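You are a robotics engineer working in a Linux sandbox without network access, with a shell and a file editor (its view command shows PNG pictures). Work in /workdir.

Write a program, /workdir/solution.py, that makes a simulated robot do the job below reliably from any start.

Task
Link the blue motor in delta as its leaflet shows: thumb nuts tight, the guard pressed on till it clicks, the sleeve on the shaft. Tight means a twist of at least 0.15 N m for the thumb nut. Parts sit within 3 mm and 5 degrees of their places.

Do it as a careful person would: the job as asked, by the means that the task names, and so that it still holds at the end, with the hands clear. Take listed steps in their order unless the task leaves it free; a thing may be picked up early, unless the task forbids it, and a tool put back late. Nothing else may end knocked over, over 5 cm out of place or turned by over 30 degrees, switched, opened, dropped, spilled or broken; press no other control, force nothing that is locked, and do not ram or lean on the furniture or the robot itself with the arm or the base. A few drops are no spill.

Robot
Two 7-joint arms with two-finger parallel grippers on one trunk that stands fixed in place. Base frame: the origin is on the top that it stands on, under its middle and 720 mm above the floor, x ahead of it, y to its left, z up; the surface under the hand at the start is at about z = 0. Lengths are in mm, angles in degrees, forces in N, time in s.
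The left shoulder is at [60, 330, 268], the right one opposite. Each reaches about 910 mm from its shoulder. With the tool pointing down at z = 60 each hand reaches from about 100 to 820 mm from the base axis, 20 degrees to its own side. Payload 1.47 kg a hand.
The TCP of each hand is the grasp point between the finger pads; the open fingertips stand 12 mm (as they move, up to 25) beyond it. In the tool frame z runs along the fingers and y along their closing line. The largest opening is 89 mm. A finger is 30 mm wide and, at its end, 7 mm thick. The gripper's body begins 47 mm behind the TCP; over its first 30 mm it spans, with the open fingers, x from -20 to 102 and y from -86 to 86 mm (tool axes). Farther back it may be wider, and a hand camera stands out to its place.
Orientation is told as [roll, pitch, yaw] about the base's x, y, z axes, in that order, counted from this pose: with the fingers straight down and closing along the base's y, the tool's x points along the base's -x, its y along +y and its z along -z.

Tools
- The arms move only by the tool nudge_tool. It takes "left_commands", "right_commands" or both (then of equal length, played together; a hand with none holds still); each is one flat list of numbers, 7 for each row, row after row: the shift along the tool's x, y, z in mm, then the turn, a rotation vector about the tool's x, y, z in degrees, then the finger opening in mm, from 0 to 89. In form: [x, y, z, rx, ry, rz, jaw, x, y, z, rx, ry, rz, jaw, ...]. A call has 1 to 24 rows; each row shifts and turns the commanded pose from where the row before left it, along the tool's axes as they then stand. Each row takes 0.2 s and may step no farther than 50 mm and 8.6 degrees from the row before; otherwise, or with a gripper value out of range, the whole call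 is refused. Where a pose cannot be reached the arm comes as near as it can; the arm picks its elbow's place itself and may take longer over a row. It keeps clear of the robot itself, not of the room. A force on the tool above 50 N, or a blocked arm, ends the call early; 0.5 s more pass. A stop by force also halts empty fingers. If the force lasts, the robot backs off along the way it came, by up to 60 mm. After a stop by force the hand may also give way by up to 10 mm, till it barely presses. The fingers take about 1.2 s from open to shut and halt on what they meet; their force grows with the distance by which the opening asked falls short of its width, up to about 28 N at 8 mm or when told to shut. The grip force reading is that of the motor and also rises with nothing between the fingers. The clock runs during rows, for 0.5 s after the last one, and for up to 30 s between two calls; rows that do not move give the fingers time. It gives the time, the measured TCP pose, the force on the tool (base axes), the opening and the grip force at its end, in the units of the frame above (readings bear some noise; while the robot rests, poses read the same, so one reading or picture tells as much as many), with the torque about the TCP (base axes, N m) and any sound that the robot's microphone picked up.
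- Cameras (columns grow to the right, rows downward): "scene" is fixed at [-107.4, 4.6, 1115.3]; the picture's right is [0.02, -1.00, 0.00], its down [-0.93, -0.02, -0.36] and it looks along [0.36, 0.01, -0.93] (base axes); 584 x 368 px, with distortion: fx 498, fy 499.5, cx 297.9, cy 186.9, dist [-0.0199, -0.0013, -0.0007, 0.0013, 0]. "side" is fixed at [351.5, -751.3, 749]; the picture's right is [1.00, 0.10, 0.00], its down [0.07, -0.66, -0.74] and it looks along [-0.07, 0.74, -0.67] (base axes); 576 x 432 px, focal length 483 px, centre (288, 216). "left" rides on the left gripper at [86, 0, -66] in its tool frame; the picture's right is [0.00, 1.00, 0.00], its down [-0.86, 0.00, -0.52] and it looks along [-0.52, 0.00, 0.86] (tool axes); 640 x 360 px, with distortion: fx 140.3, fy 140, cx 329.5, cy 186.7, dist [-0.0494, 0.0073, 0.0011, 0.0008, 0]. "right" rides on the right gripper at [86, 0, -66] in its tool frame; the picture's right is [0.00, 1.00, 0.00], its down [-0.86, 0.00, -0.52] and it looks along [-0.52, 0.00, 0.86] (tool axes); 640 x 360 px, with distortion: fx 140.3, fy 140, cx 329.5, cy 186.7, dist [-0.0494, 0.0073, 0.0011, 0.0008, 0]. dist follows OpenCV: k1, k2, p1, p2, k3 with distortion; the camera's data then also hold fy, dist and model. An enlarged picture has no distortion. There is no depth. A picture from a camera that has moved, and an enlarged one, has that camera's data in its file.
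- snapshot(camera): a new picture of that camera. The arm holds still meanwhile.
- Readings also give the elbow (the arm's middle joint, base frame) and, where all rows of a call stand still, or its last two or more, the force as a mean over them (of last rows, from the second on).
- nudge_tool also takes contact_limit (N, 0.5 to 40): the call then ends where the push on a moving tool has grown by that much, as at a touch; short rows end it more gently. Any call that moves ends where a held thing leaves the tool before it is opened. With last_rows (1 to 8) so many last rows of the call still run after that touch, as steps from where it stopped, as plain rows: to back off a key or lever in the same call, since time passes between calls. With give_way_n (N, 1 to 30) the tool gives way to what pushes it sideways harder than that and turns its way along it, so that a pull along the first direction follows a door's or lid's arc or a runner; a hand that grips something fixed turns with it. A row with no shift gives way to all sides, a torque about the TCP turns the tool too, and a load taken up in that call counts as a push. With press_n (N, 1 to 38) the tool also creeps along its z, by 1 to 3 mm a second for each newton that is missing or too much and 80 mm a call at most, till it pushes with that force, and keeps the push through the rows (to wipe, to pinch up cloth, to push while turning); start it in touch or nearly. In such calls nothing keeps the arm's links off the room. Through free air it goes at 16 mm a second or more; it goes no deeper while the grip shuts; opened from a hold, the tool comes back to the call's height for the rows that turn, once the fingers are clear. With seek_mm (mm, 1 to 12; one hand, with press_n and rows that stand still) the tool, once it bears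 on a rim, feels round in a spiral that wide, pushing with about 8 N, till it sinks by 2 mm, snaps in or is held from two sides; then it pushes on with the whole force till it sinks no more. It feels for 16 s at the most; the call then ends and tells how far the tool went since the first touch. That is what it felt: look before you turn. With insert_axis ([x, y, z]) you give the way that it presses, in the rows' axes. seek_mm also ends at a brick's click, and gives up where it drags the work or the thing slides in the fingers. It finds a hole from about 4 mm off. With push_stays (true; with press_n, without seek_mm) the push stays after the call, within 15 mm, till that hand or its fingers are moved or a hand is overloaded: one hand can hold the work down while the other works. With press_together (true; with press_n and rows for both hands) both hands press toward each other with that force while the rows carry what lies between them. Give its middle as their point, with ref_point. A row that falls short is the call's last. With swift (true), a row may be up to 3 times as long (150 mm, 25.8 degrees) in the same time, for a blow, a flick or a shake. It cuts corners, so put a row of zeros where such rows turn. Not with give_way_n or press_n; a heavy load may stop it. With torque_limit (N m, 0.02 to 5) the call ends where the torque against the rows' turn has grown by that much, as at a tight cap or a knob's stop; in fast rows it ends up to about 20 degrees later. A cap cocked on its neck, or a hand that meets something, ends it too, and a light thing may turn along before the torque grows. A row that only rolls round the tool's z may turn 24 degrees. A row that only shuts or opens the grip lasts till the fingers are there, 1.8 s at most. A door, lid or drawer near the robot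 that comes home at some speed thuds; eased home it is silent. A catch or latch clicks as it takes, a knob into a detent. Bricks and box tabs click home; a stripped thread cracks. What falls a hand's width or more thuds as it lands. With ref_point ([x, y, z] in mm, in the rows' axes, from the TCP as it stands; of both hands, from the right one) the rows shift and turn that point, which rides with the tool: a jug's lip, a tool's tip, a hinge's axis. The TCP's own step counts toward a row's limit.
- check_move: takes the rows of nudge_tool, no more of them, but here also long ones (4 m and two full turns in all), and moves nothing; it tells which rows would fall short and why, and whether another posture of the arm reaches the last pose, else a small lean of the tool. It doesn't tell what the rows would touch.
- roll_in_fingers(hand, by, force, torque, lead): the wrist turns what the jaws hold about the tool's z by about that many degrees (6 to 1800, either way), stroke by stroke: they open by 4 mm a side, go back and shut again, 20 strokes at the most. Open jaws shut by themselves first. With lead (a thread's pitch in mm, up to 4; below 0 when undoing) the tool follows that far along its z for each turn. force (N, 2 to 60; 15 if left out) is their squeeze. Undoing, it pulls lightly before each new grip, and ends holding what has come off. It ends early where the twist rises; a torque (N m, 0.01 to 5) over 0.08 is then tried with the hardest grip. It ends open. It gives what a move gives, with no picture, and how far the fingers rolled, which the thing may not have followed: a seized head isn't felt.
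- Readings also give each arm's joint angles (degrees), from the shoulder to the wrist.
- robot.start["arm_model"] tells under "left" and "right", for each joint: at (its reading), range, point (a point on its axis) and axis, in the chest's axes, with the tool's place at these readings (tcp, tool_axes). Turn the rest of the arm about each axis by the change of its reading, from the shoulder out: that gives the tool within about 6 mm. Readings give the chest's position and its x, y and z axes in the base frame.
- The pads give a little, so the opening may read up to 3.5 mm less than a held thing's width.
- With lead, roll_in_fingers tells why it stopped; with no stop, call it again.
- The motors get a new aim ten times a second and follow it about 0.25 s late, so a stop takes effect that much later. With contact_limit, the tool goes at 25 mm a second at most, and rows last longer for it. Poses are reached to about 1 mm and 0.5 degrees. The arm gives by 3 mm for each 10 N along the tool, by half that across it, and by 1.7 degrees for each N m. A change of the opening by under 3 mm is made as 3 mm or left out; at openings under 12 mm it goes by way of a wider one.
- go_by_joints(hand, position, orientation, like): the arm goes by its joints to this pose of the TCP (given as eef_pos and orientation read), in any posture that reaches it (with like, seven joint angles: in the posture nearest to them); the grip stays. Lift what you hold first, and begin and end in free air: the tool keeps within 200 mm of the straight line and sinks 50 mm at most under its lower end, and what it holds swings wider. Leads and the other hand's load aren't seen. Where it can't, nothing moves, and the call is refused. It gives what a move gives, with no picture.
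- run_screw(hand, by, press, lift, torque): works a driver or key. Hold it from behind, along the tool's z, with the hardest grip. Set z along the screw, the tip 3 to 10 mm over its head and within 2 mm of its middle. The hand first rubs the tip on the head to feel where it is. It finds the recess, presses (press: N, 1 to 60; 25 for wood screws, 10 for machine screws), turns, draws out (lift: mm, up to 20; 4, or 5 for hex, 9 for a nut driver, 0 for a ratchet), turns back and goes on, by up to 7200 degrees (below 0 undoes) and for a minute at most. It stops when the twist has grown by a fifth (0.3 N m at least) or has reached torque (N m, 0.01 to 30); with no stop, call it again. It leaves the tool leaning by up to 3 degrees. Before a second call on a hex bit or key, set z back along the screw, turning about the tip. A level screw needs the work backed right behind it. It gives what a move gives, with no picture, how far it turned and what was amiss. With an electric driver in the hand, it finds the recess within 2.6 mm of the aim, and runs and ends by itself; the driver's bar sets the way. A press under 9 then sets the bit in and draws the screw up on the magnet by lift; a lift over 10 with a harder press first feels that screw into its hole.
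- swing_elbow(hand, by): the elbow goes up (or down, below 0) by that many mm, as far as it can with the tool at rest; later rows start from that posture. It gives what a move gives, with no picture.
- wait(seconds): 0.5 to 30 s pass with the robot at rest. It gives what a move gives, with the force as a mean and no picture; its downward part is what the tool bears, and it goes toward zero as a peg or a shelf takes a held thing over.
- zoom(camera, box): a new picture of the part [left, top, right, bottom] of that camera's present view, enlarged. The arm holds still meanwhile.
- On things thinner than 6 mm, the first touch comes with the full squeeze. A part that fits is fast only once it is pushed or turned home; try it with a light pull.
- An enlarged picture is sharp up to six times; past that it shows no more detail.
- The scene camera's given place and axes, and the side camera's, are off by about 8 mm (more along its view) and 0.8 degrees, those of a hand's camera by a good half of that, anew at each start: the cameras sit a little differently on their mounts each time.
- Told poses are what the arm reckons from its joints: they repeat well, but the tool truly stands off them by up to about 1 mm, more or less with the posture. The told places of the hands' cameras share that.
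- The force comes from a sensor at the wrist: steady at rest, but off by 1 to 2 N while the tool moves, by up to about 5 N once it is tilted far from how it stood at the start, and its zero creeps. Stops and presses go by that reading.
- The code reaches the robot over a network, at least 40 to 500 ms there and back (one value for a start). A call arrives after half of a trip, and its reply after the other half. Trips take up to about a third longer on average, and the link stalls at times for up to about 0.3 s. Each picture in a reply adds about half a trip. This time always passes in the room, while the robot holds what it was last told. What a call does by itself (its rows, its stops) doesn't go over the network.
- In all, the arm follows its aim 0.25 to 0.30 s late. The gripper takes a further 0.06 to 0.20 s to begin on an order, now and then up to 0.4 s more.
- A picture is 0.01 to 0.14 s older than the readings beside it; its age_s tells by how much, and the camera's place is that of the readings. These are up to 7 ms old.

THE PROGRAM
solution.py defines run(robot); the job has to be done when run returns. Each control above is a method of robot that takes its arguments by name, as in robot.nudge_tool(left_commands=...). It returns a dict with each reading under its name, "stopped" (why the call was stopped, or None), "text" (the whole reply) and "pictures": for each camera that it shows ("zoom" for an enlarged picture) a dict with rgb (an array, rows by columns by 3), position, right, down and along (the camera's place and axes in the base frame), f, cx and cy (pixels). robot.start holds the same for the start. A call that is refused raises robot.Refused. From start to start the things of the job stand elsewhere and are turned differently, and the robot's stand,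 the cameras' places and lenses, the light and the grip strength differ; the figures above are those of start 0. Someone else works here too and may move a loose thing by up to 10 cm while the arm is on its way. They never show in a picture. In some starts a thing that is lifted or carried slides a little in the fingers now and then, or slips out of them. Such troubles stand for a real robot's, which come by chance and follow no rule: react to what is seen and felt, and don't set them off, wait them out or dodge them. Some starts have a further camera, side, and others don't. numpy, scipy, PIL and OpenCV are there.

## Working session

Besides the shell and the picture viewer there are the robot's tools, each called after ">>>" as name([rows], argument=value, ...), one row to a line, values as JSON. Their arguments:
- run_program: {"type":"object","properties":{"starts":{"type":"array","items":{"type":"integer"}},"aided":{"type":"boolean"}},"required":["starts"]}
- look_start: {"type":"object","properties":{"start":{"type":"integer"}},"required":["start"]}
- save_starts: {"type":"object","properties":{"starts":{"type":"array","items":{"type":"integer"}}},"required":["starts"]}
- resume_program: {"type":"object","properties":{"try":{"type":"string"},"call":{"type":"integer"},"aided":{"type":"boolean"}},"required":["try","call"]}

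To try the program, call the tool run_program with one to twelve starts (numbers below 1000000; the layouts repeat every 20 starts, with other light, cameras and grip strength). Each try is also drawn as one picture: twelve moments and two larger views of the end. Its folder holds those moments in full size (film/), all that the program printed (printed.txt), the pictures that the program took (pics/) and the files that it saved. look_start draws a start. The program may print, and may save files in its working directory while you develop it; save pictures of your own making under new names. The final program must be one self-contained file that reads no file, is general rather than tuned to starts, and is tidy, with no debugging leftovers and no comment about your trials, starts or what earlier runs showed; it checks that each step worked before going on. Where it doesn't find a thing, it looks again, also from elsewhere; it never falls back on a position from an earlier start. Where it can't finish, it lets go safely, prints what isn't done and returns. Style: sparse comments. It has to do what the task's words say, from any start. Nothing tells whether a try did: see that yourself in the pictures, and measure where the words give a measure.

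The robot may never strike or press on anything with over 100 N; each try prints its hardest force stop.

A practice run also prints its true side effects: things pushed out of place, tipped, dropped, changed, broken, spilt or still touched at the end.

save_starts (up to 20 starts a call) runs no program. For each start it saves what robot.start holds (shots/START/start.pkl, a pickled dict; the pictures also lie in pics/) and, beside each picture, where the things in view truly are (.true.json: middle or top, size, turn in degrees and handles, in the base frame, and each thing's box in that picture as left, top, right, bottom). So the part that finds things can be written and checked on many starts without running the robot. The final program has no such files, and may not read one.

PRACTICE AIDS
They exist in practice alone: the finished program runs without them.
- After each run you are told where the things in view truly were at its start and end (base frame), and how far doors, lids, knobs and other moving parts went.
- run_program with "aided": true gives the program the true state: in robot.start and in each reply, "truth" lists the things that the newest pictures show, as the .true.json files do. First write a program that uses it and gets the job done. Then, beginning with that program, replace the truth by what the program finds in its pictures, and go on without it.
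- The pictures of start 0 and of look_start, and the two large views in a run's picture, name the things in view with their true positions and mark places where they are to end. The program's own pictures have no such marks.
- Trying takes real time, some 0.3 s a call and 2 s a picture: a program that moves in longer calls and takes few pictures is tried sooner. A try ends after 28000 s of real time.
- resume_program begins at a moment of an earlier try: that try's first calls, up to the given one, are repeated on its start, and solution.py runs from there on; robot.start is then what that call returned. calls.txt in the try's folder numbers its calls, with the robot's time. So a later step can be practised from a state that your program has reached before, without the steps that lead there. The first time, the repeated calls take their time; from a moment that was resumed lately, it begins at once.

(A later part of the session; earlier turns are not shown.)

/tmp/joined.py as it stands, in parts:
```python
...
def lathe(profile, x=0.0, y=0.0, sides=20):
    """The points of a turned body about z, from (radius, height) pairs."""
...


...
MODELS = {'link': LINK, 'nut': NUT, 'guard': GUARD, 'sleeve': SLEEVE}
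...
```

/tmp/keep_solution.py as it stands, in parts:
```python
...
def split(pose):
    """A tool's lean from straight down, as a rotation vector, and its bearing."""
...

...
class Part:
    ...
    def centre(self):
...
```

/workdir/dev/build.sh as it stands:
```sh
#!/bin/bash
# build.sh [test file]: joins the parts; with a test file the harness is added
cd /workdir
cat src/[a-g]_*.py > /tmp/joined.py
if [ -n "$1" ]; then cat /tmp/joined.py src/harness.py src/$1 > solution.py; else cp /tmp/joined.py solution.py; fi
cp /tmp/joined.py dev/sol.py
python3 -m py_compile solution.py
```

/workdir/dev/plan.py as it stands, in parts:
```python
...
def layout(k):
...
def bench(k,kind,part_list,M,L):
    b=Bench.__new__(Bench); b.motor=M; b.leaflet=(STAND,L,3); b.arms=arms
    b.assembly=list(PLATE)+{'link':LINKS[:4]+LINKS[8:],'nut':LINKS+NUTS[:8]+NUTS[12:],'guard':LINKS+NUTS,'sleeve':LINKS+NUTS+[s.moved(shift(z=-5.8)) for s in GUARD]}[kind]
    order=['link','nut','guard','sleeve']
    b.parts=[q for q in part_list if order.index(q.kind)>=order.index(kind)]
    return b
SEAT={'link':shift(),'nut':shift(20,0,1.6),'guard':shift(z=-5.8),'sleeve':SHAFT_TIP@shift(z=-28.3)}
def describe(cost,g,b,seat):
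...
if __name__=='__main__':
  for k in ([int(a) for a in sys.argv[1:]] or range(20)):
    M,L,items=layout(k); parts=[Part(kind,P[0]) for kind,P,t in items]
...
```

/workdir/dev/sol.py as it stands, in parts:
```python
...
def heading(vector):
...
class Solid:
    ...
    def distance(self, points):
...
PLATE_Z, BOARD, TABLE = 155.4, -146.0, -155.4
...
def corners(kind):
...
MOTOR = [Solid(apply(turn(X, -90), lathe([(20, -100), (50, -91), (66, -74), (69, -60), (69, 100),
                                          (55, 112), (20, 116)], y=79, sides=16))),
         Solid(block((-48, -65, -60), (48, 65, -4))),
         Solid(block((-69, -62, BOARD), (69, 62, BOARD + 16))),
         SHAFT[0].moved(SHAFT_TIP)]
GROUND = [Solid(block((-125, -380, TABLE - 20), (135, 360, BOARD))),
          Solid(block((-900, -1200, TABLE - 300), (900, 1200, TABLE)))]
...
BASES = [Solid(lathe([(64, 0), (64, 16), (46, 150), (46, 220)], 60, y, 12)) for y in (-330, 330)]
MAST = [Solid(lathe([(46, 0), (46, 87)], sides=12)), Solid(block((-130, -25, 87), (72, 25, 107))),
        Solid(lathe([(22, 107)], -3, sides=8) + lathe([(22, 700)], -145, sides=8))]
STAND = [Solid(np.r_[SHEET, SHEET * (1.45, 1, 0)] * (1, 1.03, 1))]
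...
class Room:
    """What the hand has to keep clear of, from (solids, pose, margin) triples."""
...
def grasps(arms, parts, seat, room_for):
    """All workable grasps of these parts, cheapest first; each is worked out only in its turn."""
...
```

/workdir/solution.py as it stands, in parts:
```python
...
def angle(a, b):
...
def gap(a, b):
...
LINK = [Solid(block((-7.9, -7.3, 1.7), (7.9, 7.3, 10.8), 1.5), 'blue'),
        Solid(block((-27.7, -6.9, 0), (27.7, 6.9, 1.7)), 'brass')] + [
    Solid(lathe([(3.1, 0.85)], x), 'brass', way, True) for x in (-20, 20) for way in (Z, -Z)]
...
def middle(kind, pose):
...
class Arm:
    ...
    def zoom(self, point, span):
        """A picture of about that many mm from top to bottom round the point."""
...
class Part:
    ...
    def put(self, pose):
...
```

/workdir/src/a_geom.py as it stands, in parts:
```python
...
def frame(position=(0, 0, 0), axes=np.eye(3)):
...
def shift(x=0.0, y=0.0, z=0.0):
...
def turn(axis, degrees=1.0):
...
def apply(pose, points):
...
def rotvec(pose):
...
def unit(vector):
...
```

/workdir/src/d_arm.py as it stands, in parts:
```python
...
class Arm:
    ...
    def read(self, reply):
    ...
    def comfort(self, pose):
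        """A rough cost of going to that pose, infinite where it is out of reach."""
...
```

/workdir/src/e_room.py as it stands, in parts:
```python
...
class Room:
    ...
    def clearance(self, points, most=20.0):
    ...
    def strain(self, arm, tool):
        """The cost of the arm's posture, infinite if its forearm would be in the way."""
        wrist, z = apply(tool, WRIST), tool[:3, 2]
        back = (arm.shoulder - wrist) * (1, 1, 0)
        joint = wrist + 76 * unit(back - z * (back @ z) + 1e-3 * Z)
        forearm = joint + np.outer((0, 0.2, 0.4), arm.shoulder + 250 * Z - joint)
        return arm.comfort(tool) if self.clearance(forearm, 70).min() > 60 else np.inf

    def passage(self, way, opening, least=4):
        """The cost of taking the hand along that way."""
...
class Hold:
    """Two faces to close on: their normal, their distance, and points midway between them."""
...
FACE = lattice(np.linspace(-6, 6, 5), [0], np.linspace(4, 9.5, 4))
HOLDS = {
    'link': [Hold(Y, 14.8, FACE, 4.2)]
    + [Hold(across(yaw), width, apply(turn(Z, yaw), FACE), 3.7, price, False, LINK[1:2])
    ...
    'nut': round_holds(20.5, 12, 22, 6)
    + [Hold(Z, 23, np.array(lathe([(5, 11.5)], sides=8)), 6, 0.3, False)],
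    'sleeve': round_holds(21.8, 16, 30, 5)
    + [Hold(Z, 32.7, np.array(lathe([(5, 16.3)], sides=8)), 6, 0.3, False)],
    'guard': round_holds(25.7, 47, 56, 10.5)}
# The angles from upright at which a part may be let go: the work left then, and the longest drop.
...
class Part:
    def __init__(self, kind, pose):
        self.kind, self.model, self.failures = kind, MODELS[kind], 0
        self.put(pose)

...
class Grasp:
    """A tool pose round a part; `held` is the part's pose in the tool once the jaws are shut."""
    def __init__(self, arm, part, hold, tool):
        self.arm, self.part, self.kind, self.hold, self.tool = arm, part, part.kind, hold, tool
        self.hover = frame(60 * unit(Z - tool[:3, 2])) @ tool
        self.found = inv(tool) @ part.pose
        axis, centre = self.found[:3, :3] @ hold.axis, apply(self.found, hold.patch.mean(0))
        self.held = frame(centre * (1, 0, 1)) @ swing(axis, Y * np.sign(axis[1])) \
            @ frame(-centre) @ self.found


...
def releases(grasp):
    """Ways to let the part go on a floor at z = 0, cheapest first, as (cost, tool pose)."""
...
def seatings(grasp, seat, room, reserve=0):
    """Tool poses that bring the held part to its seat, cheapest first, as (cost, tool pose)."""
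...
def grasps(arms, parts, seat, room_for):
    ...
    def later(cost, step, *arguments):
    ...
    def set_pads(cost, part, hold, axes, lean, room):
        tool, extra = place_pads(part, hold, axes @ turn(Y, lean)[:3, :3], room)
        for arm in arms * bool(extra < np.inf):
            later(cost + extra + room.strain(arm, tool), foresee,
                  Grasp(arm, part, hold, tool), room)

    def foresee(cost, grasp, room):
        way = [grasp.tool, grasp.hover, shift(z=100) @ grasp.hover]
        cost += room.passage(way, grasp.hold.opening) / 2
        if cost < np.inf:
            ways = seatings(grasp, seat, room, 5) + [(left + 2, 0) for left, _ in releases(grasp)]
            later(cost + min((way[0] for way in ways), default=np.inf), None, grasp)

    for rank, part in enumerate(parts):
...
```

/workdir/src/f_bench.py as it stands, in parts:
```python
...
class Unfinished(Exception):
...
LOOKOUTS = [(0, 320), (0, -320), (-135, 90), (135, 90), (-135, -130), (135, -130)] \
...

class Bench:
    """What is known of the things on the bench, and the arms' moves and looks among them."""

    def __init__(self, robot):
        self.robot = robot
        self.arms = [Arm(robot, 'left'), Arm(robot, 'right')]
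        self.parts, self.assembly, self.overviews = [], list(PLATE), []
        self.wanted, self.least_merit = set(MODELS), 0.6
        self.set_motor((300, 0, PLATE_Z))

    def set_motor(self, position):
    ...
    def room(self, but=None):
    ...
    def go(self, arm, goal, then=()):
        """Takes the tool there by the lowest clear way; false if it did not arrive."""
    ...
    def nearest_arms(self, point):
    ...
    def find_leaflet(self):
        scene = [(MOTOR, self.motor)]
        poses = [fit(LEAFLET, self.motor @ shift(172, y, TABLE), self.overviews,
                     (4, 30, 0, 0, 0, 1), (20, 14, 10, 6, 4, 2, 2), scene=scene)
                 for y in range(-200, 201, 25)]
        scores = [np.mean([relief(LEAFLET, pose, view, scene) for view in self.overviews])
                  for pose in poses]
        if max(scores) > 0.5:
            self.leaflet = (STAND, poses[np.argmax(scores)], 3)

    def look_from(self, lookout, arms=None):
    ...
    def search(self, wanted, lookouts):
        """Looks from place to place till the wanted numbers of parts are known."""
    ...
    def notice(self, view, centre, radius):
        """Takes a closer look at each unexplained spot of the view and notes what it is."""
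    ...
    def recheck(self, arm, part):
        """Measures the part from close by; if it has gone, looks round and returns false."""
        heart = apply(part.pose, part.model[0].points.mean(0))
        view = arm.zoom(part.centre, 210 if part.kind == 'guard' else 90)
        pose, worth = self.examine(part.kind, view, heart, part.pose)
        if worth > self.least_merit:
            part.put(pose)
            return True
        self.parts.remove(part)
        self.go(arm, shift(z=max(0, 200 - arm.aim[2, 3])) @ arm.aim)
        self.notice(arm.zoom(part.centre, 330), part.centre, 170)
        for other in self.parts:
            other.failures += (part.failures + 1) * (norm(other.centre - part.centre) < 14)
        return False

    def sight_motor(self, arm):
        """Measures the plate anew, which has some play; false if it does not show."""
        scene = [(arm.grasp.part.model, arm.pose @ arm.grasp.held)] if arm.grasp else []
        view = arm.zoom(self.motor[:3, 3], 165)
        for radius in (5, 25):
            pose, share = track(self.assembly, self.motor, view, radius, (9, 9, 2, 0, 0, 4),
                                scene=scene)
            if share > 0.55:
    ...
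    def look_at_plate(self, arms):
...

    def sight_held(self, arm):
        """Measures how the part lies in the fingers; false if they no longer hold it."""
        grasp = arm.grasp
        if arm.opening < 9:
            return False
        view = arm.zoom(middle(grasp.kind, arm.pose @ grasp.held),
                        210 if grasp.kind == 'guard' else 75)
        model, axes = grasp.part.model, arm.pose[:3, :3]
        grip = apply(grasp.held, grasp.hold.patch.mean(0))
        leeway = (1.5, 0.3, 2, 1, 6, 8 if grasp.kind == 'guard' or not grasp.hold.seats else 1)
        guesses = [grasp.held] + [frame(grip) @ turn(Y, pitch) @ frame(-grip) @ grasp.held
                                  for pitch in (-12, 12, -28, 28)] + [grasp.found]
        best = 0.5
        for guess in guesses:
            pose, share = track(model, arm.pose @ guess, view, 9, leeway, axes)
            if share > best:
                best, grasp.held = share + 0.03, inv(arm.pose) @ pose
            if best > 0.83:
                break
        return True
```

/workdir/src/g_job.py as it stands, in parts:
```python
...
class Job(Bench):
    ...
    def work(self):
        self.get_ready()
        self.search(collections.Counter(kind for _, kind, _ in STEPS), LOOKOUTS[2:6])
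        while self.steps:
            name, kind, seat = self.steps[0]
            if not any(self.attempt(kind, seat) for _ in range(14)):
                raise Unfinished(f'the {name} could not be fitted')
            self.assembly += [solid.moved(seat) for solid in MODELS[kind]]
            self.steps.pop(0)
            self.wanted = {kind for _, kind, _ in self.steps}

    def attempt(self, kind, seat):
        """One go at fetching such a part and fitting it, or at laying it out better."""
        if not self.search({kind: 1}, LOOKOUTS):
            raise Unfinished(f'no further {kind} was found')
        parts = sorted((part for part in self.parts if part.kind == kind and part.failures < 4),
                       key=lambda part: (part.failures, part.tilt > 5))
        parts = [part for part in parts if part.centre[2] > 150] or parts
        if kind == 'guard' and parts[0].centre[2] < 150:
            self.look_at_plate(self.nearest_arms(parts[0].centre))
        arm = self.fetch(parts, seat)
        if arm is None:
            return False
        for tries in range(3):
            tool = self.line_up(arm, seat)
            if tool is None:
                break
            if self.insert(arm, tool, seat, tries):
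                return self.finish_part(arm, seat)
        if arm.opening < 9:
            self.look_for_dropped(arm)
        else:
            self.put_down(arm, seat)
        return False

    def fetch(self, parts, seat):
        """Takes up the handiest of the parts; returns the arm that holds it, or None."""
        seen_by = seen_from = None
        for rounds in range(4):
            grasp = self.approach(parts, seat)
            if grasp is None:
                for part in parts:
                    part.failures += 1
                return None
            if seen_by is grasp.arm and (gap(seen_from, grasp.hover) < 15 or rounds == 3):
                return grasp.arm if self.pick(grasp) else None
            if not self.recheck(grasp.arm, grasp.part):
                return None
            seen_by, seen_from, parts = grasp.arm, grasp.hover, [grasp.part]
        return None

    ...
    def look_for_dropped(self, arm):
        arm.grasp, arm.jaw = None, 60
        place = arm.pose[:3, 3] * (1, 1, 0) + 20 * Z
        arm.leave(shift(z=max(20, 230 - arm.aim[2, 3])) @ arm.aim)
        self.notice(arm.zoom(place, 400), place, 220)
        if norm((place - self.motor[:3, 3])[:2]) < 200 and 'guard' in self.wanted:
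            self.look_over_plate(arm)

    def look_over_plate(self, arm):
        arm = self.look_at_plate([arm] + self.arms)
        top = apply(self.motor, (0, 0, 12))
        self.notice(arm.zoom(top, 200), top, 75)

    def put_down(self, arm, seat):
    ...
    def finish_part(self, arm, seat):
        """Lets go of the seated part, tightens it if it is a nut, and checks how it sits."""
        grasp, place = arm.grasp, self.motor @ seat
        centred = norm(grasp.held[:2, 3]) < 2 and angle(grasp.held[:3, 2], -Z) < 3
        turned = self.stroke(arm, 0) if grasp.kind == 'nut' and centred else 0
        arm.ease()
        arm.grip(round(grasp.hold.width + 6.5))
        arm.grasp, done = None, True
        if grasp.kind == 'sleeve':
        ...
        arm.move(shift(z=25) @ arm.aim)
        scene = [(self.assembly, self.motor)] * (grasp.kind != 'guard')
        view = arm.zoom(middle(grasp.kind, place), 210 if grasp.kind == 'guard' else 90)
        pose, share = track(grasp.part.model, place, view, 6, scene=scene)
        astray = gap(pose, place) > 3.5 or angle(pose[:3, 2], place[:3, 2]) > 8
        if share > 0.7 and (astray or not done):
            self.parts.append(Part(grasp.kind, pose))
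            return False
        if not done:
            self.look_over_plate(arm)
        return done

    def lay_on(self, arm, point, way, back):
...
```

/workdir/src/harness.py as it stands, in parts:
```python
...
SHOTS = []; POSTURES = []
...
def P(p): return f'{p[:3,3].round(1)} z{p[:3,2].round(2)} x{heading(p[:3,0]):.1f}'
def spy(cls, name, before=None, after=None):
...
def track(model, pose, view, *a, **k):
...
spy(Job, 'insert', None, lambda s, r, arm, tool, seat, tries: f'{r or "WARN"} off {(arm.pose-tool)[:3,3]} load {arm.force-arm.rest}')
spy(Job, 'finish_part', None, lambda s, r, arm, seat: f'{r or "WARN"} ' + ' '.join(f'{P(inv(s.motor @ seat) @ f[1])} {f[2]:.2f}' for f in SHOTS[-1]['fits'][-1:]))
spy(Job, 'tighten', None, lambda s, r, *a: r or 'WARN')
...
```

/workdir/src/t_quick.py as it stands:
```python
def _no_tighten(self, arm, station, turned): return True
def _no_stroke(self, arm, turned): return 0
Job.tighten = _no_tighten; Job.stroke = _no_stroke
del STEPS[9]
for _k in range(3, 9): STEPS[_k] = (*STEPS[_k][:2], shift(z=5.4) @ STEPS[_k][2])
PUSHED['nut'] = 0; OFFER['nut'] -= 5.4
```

```bash
cd /workdir; cat > dev/ed.py <<'EOF'
def edit(p, pairs):
    p='/workdir/src/'+p
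    s=open(p).read()
    for a,b in pairs:
        assert s.count(a)==1,(p,a,s.count(a))
        s=s.replace(a,b)
    open(p,'w').write(s)
def between(p,a,b,new):
    p='/workdir/src/'+p
    s=open(p).read(); assert s.count(a)==1,(a,s.count(a))
    i=s.index(a); j=s.index(b,i+1) if b else len(s)
    open(p,'w').write(s[:i]+new+s[j:])
EOF
cd dev; python3 - <<'EOF'
from ed import *
edit('e_room.py',[
("""        return arm.comfort(tool) if self.clearance(forearm, 70).min() > 60 else np.inf
""","""        outside = norm((forearm - arm.shoulder)[:, :2], axis=1) > 160
        return np.inf if any(outside & (self.clearance(forearm, 70) < 60)) else arm.comfort(tool)
"""),
("""    + [Hold(Z, 23, np.array(lathe([(5, 11.5)], sides=8)), 6, 0.3, False)],
""","""    + [Hold(apply(turn(X, yaw), Z), width, DISC + 11.5 * Z, 6, price, False)
       for yaw, width, price in ((0, 23, 0.3), (-15, 25.5, 1.5), (15, 25.5, 1.5),
                                 (-75, 22.5, 2), (75, 22.5, 2))],
"""),
("""    + [Hold(Z, 32.7, np.array(lathe([(5, 16.3)], sides=8)), 6, 0.3, False)],
""","""    + [Hold(Z, 32.7, DISC + 16.3 * Z, 6, 0.3, False)],
"""),
("HOLDS = {\n","DISC = np.array(lathe([(5, 0)], sides=8))\nHOLDS = {\n"),
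("""        self.kind, self.model, self.failures = kind, MODELS[kind], 0
""","""        self.kind, self.model = kind, MODELS[kind]
        self.failures, self.missed = 0, []
"""),
("""        for arm in arms * bool(extra < np.inf):
            later(cost + extra + room.strain(arm, tool), foresee,
                  Grasp(arm, part, hold, tool), room)
""","""        if extra < np.inf:
            extra += 3 * sum(norm(rotvec(inv(tool) @ other)) < 11 for other in part.missed)
            for arm in arms:
                later(cost + extra + room.strain(arm, tool), foresee,
                      Grasp(arm, part, hold, tool), room)
"""),
("""        way = [grasp.tool, grasp.hover, shift(z=100) @ grasp.hover]
        cost += room.passage(way, grasp.hold.opening) / 2
        if cost < np.inf:
            ways = seatings(grasp, seat, room, 5) + [(left + 2, 0) for left, _ in releases(grasp)]
            later(cost + min((way[0] for way in ways), default=np.inf), None, grasp)
""","""        for back in (unit(Z - grasp.tool[:3, 2]), -grasp.tool[:3, 2], Z):
            grasp.hover = frame(60 * back) @ grasp.tool
            extra = room.passage([grasp.tool, grasp.hover, shift(z=100) @ grasp.hover],
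                                 grasp.hold.opening) / 2
            if extra < np.inf:
                ways = seatings(grasp, seat, room, 5) + [(way[0] + 2,) for way in releases(grasp)]
                return later(cost + extra + min((way[0] for way in ways), default=np.inf),
                             None, grasp)
"""),
("        self.hover = frame(60 * unit(Z - tool[:3, 2])) @ tool\n",""),
("        self.found = inv(tool) @ part.pose\n","        self.hover, self.found = None, inv(tool) @ part.pose\n"),
])
edit('g_job.py',[("""        part.failures += 1
        return False

    def look_for""","""        part.failures += 1
        part.missed.append(grasp.tool)
        return False

    def look_for""")])
edit('f_bench.py',[("poses[np.argmax(scores)], 3)","poses[np.argmax(scores)], 2)")])
EOF
sed -i 's/b.leaflet=(STAND,L,3)/b.leaflet=(STAND,L,2)/' plan.py; ./build.sh t_quick.py; python3 plan2.py 14 511 | head -14; python3 plan2.py 13 140 | head -14;  python3 plan2.py 7 170 | head -8
```

```text
[ 353.  -190.   155.4] [ 527.56 -228.37    0.  ] 2.0
{'name': 'thumb nut', 'centre': [511.0, -152.0, 10.0], 'size': [21.0, 21.0, 23.0], 'yaw': -73.0, 'tilt': 90, 'foot_top_z': [-4.0, 25.0], 'box': [289, 186, 296, 193]}
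r hold 13 cost 10.1 z [ 0.31  0.01 -0.95] skew 0 room 6 str 407 seat [] rel [3.5]
l hold 13 cost 11.0 z [ 0.31  0.01 -0.95] skew 0 room 6 str 608 seat [] rel [3.5]
r hold 13 cost 11.1 z [ 0.31  0.09 -0.95] skew 4 room 7 str 399 seat [] rel [3.5]
r hold 13 cost 11.5 z [ 0.31 -0.07 -0.95] skew 4 room 6 str 416 seat [] rel [3.5]
r hold 13 cost 11.7 z [-0.1  -0.   -0.99] skew 0 room 4 str 507 seat [] rel [3.5]
l hold 13 cost 12.1 z [ 0.31  0.09 -0.95] skew 4 room 7 str 627 seat [] rel [3.5]
l hold 13 cost 12.3 z [ 0.31 -0.07 -0.95] skew 4 room 6 str 590 seat [] rel [3.5]
l hold 13 cost 12.6 z [-0.1  -0.   -0.99] skew 0 room 4 str 676 seat [] rel [3.5]
2.5296095242402203 13 18 [ 0.31  0.01 -0.95] [ 0.03 -1.    0.  ] 3.4 6.7 0.61 [1.2, 0.3]
0.3768598655366361 13 18 [ 0.31  0.09 -0.95] [ 0.03 -1.   -0.09] 1.3 6.9 0.61 [1.4, 0.3]
0.37685986553663253 13 18 [ 0.31 -0.07 -0.95] [ 0.03 -1.    0.09] 1.3 5.5 0.61 [1.1, 0.3]
0.3405080258768294 13 6 [-0.1  -0.   -0.99] [-0.03  1.   -0.  ] 3.1 4.3 0.62 [2.1, 1.2]
[253.  110.  155.4] [416.51 139.68   0.  ] -1.0
{'name': 'blue strap link', 'centre': [140.0, 215.0, 15.0], 'size': [15.0, 56.0, 11.0], 'yaw': 4.0, 'tilt': 0, 'foot_top_z': [9.0, 20.0], 'box': [204, 25, 233, 40]}
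l hold 6 cost 8.2 z [ 0.46  0.53 -0.71] skew 0 room 10 str 259 seat [] rel [1.1, 1.8]
l hold 6 cost 8.3 z [ 0.46  0.53 -0.71] skew 0 room 10 str 259 seat [] rel [1.1, 1.8]
l hold 6 cost 10.6 z [ 0.27  0.31 -0.91] skew 0 room 5 str 192 seat [] rel [1.0, 1.5]
l hold 6 cost 10.7 z [ 0.27  0.31 -0.91] skew 0 room 5 str 192 seat [] rel [1.0, 1.5]
r hold 1 cost 13.8 z [ 0.1   0.09 -0.99] skew 5 room 10 str 523 seat [] rel [1.0, 1.4]
r hold 1 cost 14.2 z [-0.01  0.09 -1.  ] skew 5 room 6 str 527 seat [] rel [1.0, 1.4]
r hold 6 cost 14.3 z [ 0.27  0.31 -0.91] skew 0 room 5 str 467 seat [] rel [1.0, 1.5]
r hold 1 cost 14.5 z [ 0.  0. -1.] skew 0 room 4 str 550 seat [] rel [1.0, 1.4]
r hold 6 cost 14.8 z [ 0.27  0.31 -0.91] skew 0 room 5 str 467 seat [] rel [1.0, 1.5]
r hold 1 cost 14.9 z [ 0.1   0.01 -0.99] skew 0 room 5 str 546 seat [] rel [1.0, 1.4]
r hold 4 cost 14.9 z [ 0.02  0.08 -1.  ] skew 5 room 8 str 528 seat [] rel [1.0, 1.4]
r hold 1 cost 15.5 z [ 0.2   0.1  -0.97] skew 4 room 6 str 519 seat [] rel [1.0, 1.4]
[303.  110.  155.4] [470.5 115.    0. ] 0.0
{'name': 'blue strap link', 'centre': [170.0, 223.0, 8.0], 'size': [15.0, 56.0, 11.0], 'yaw': 180.0, 'tilt': 90, 'foot_top_z': [0.0, 15.0], 'box': [320, 110, 339, 114]}
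l hold 1 cost 9.9 z [-0.1   0.09 -0.99] skew 4 room 17 str 180 seat [] rel [2.0, 4.0]
l hold 1 cost 12.4 z [-0.21  0.09 -0.97] skew 4 room 6 str 200 seat [] rel [4.0]
l hold 1 cost 12.4 z [-0.21  0.   -0.98] skew 0 room 6 str 186 seat [] rel [4.0]
l hold 4 cost 12.8 z [-0.1   0.09 -0.99] skew 15 room 17 str 180 seat [] rel [2.0]
r hold 1 cost 13.4 z [-0.1   0.09 -0.99] skew 4 room 17 str 544 seat [] rel [2.0, 4.0]
r hold 1 cost 13.5 z [-0.1   0.   -0.99] skew 0 room 17 str 566 seat [] rel [2.0, 4.0]
```

```bash
cd /workdir/dev; python3 - <<'EOF'
from ed import *
edit('f_bench.py',[
("""        if worth > self.least_merit:
            part.put(pose)
            return True
        self.parts.remove(part)
        self.go(arm, shift(z=max(0, 200 - arm.aim[2, 3])) @ arm.aim)
        self.notice(arm.zoom(part.centre, 330), part.centre, 170)
        for other in self.parts:
            other.failures += (part.failures + 1) * (norm(other.centre - part.centre) < 14)
        return False
""","""        if worth > self.least_merit:
            part.put(pose)
            return True
        self.look_again(part)
        return False

    def look_again(self, part):
        \"\"\"Forgets the part and looks round where it was.\"\"\"
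        self.parts.remove(part)
        if part.centre[2] > 100:
            self.look_over_plate(self.nearest_arms(part.centre))
        else:
            self.look_from(apply(inv(self.motor), part.centre)[:2])
        for other in self.parts:
            if norm(other.centre - part.centre) < 14:
                other.failures, other.missed = part.failures + 1, part.missed
"""),
("""    def sight_held(self, arm):""","""    def look_over_plate(self, arms):
        if 'guard' in self.wanted:
            arm = self.look_at_plate(arms)
            top = apply(self.motor, (0, 0, 12))
            self.notice(arm.zoom(top, 200), top, 75)

    def sight_held(self, arm):"""),
("self.wanted, self.least_merit = set(MODELS), 0.6","self.wanted, self.least_merit = set(MODELS), SURE"),
("""

class Bench:""","""
# The merit at which a fitted shape counts as a part, at first and when none is left.
SURE, LIKELY = 0.6, 0.47


class Bench:"""),
])
edit('g_job.py',[
("""            self.wanted = {kind for _, kind, _ in self.steps}
""","""            self.wanted, self.least_merit = {kind for _, kind, _ in self.steps}, SURE
"""),
("""        if not self.search({kind: 1}, LOOKOUTS):
            raise Unfinished(f'no further {kind} was found')
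""","""        if not self.search({kind: 1}, LOOKOUTS):
            if self.least_merit == LIKELY:
                raise Unfinished(f'no further {kind} can be found and taken up')
            self.least_merit = LIKELY
            self.parts = [part for part in self.parts if part.kind != kind]
            self.look_over_plate(self.arms)
            return False
"""),
("""                for part in parts:
                    part.failures += 1
                return None
""","""                self.look_again(parts[0])
                return None
"""),
("""        if norm((place - self.motor[:3, 3])[:2]) < 200 and 'guard' in self.wanted:
            self.look_over_plate(arm)

    def look_over_plate(self, arm):
        arm = self.look_at_plate([arm] + self.arms)
        top = apply(self.motor, (0, 0, 12))
        self.notice(arm.zoom(top, 200), top, 75)
""","""        if norm((place - self.motor[:3, 3])[:2]) < 200:
            self.look_over_plate([arm] + self.arms)
"""),
("""        scene = [(self.assembly, self.motor)] * (grasp.kind != 'guard')
        view = arm.zoom(middle(grasp.kind, place), 210 if grasp.kind == 'guard' else 90)
        pose, share = track(grasp.part.model, place, view, 6, scene=scene)
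        astray = gap(pose, place) > 3.5 or angle(pose[:3, 2], place[:3, 2]) > 8
        if share > 0.7 and (astray or not done):
            self.parts.append(Part(grasp.kind, pose))
            return False
        if not done:
            self.look_over_plate(arm)
        return done
""","""        if grasp.kind == 'link':
            done = self.link_lies_at(place, arm)
        if not done:
            self.look_over_plate([arm] + self.arms)
        return done

    def link_lies_at(self, place, arm):
        view, scene = arm.zoom(middle('link', place), 90), [(self.assembly, self.motor)]
        pose, seated = track(LINK, place, view, 5, (2, 2, 0.5, 0, 0, 1), scene=scene)
        _, loose = track(LINK, place, view, 12, scene=scene)
        return gap(pose, place) < 5.5 and seated > max(0.5, loose - 0.15)
"""),
("""            if grasp is None:
                self.look_again(parts[0])""","""            if grasp is None:
                self.look_again(parts[0])"""),
("range(14)","range(20)"),
])
edit('harness.py',[
("""spy(Job, 'finish_part', None, lambda s, r, arm, seat: f'{r or "WARN"} ' + ' '.join(f'{P(inv(s.motor @ seat) @ f[1])} {f[2]:.2f}' for f in SHOTS[-1]['fits'][-1:]))""",
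"""spy(Job, 'finish_part', None, lambda s, r, arm, seat: r or 'WARN')
spy(Job, 'link_lies_at', None, lambda s, r, place, arm: f'#{s.robot.n} {r} ' + ' | '.join(f'{P(inv(place) @ f[1])} {f[2]:.2f}' for f in SHOTS[-1]['fits']))
spy(Bench, 'look_again', lambda s, p: f'WARN {p.kind} {p.centre}')
spy(Job, 'approach', None, lambda s, r, *a: r is not None or 'WARN no grasp')"""),
])
EOF
./build.sh t_full.py; sed -n '/def fetch/,/def pick/p' ../solution.py
```

```text
    def fetch(self, parts, seat):
        """Takes up the handiest of the parts; returns the arm that holds it, or None."""
        seen_by = seen_from = None
        for rounds in range(4):
            grasp = self.approach(parts, seat)
            if grasp is None:
                self.look_again(parts[0])
                return None
            if seen_by is grasp.arm and (gap(seen_from, grasp.hover) < 15 or rounds == 3):
                return grasp.arm if self.pick(grasp) else None
            if not self.recheck(grasp.arm, grasp.part):
                return None
            seen_by, seen_from, parts = grasp.arm, grasp.hover, [grasp.part]
        return None

    def approach(self, parts, seat):
        """Brings a hand over the best grasp that its arm can reach and leave again."""
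        refused = []
        for _, grasp in itertools.islice(grasps(self.arms, parts, self.motor @ seat, self.room), 900):
            if any(other.arm is grasp.arm and other.part is grasp.part
                   and norm(rotvec(inv(other.tool) @ grasp.tool)) < 11 for other in refused):
                continue
            grasp.arm.jaw = grasp.hold.opening
            out = shift(z=max(0, 225 - grasp.hover[2, 3])) @ grasp.hover
            if self.go(grasp.arm, grasp.hover, [grasp.tool, grasp.hover, out]):
                return grasp
            refused.append(grasp)
            if len(refused) > 40:
                break
        return None

    def pick(self, grasp):
```

```bash
cd /workdir/dev; cp sol.py /tmp/sol_snapshot.py; cat > cover.py <<'EOF'
exec(open('/workdir/dev/plan.py').read().split("if __name__")[0])
rng=np.random.default_rng(int(sys.argv[1])); pool=[]
for k in range(20):
    M,L,items=layout(k)
    for kind,Ps,t in items:
        loc=apply(inv(M),middle(kind,Ps[0]))
        if kind in('link','nut') and (t['tilt'] or t['foot_top_z'][0]<5 or abs(loc[1])<170 or t['centre'][0]<230): pool.append((kind,inv(M)@Ps[0],t['tilt']))
LAY=[layout(k) for k in range(20)]; print(len(pool)); n=0
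while n<int(sys.argv[2]):
    kind,loc,tilt=pool[rng.integers(len(pool))]; k=rng.integers(20); M,L,items=LAY[k]
    P=M@loc
    if tilt in(0,90,180):
        c=middle(kind,P); P=frame(c+(*rng.uniform(-12,12,2),0))@turn(Z,rng.uniform(0,360))@frame(-c)@P
    part=Part(kind,P); pts=apply(P,corners(kind))
    hard=Room([(BASES,np.eye(4),0),(MAST,np.eye(4),0),(MOTOR,M,3),(STAND,L,0),(GROUND,M,-1.5)])
    if hard.clearance(pts).min()<0: continue
    if pts[:,2].min()>5 and GROUND[0].distance(np.array([*apply(inv(M),part.centre)[:2],TABLE]))>0: continue
    others=[Part(kk,Ps[0]) for kk,Ps,t in items if kk!=kind]; others=[o for o in others if norm(o.centre-part.centre)>(110 if o.kind=='guard' else 55)]
    b=bench(k,kind,others+[part],M,L); seat=M@SEAT[kind]; t0=time.time(); n+=1
    G=list(itertools.islice(grasps(arms,[part],seat,b.room),1)); dt=time.time()-t0
    if not G or G[0][0]>9: print(n,k,kind,'M',M[:2,3],'at',part.centre.round(),'loc',apply(inv(M),part.centre)[:2].round(),'tilt',tilt,'x%.0f z%.0f'%(heading(P[:3,0]),heading(P[:3,2])),describe(*G[0],b,seat) if G else 'NONE','%.1fs'%dt,flush=True)
print('done')
EOF
nohup python3 cover.py 1 300 > cover1.txt 2>&1 &
```

```text
(no output)
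```

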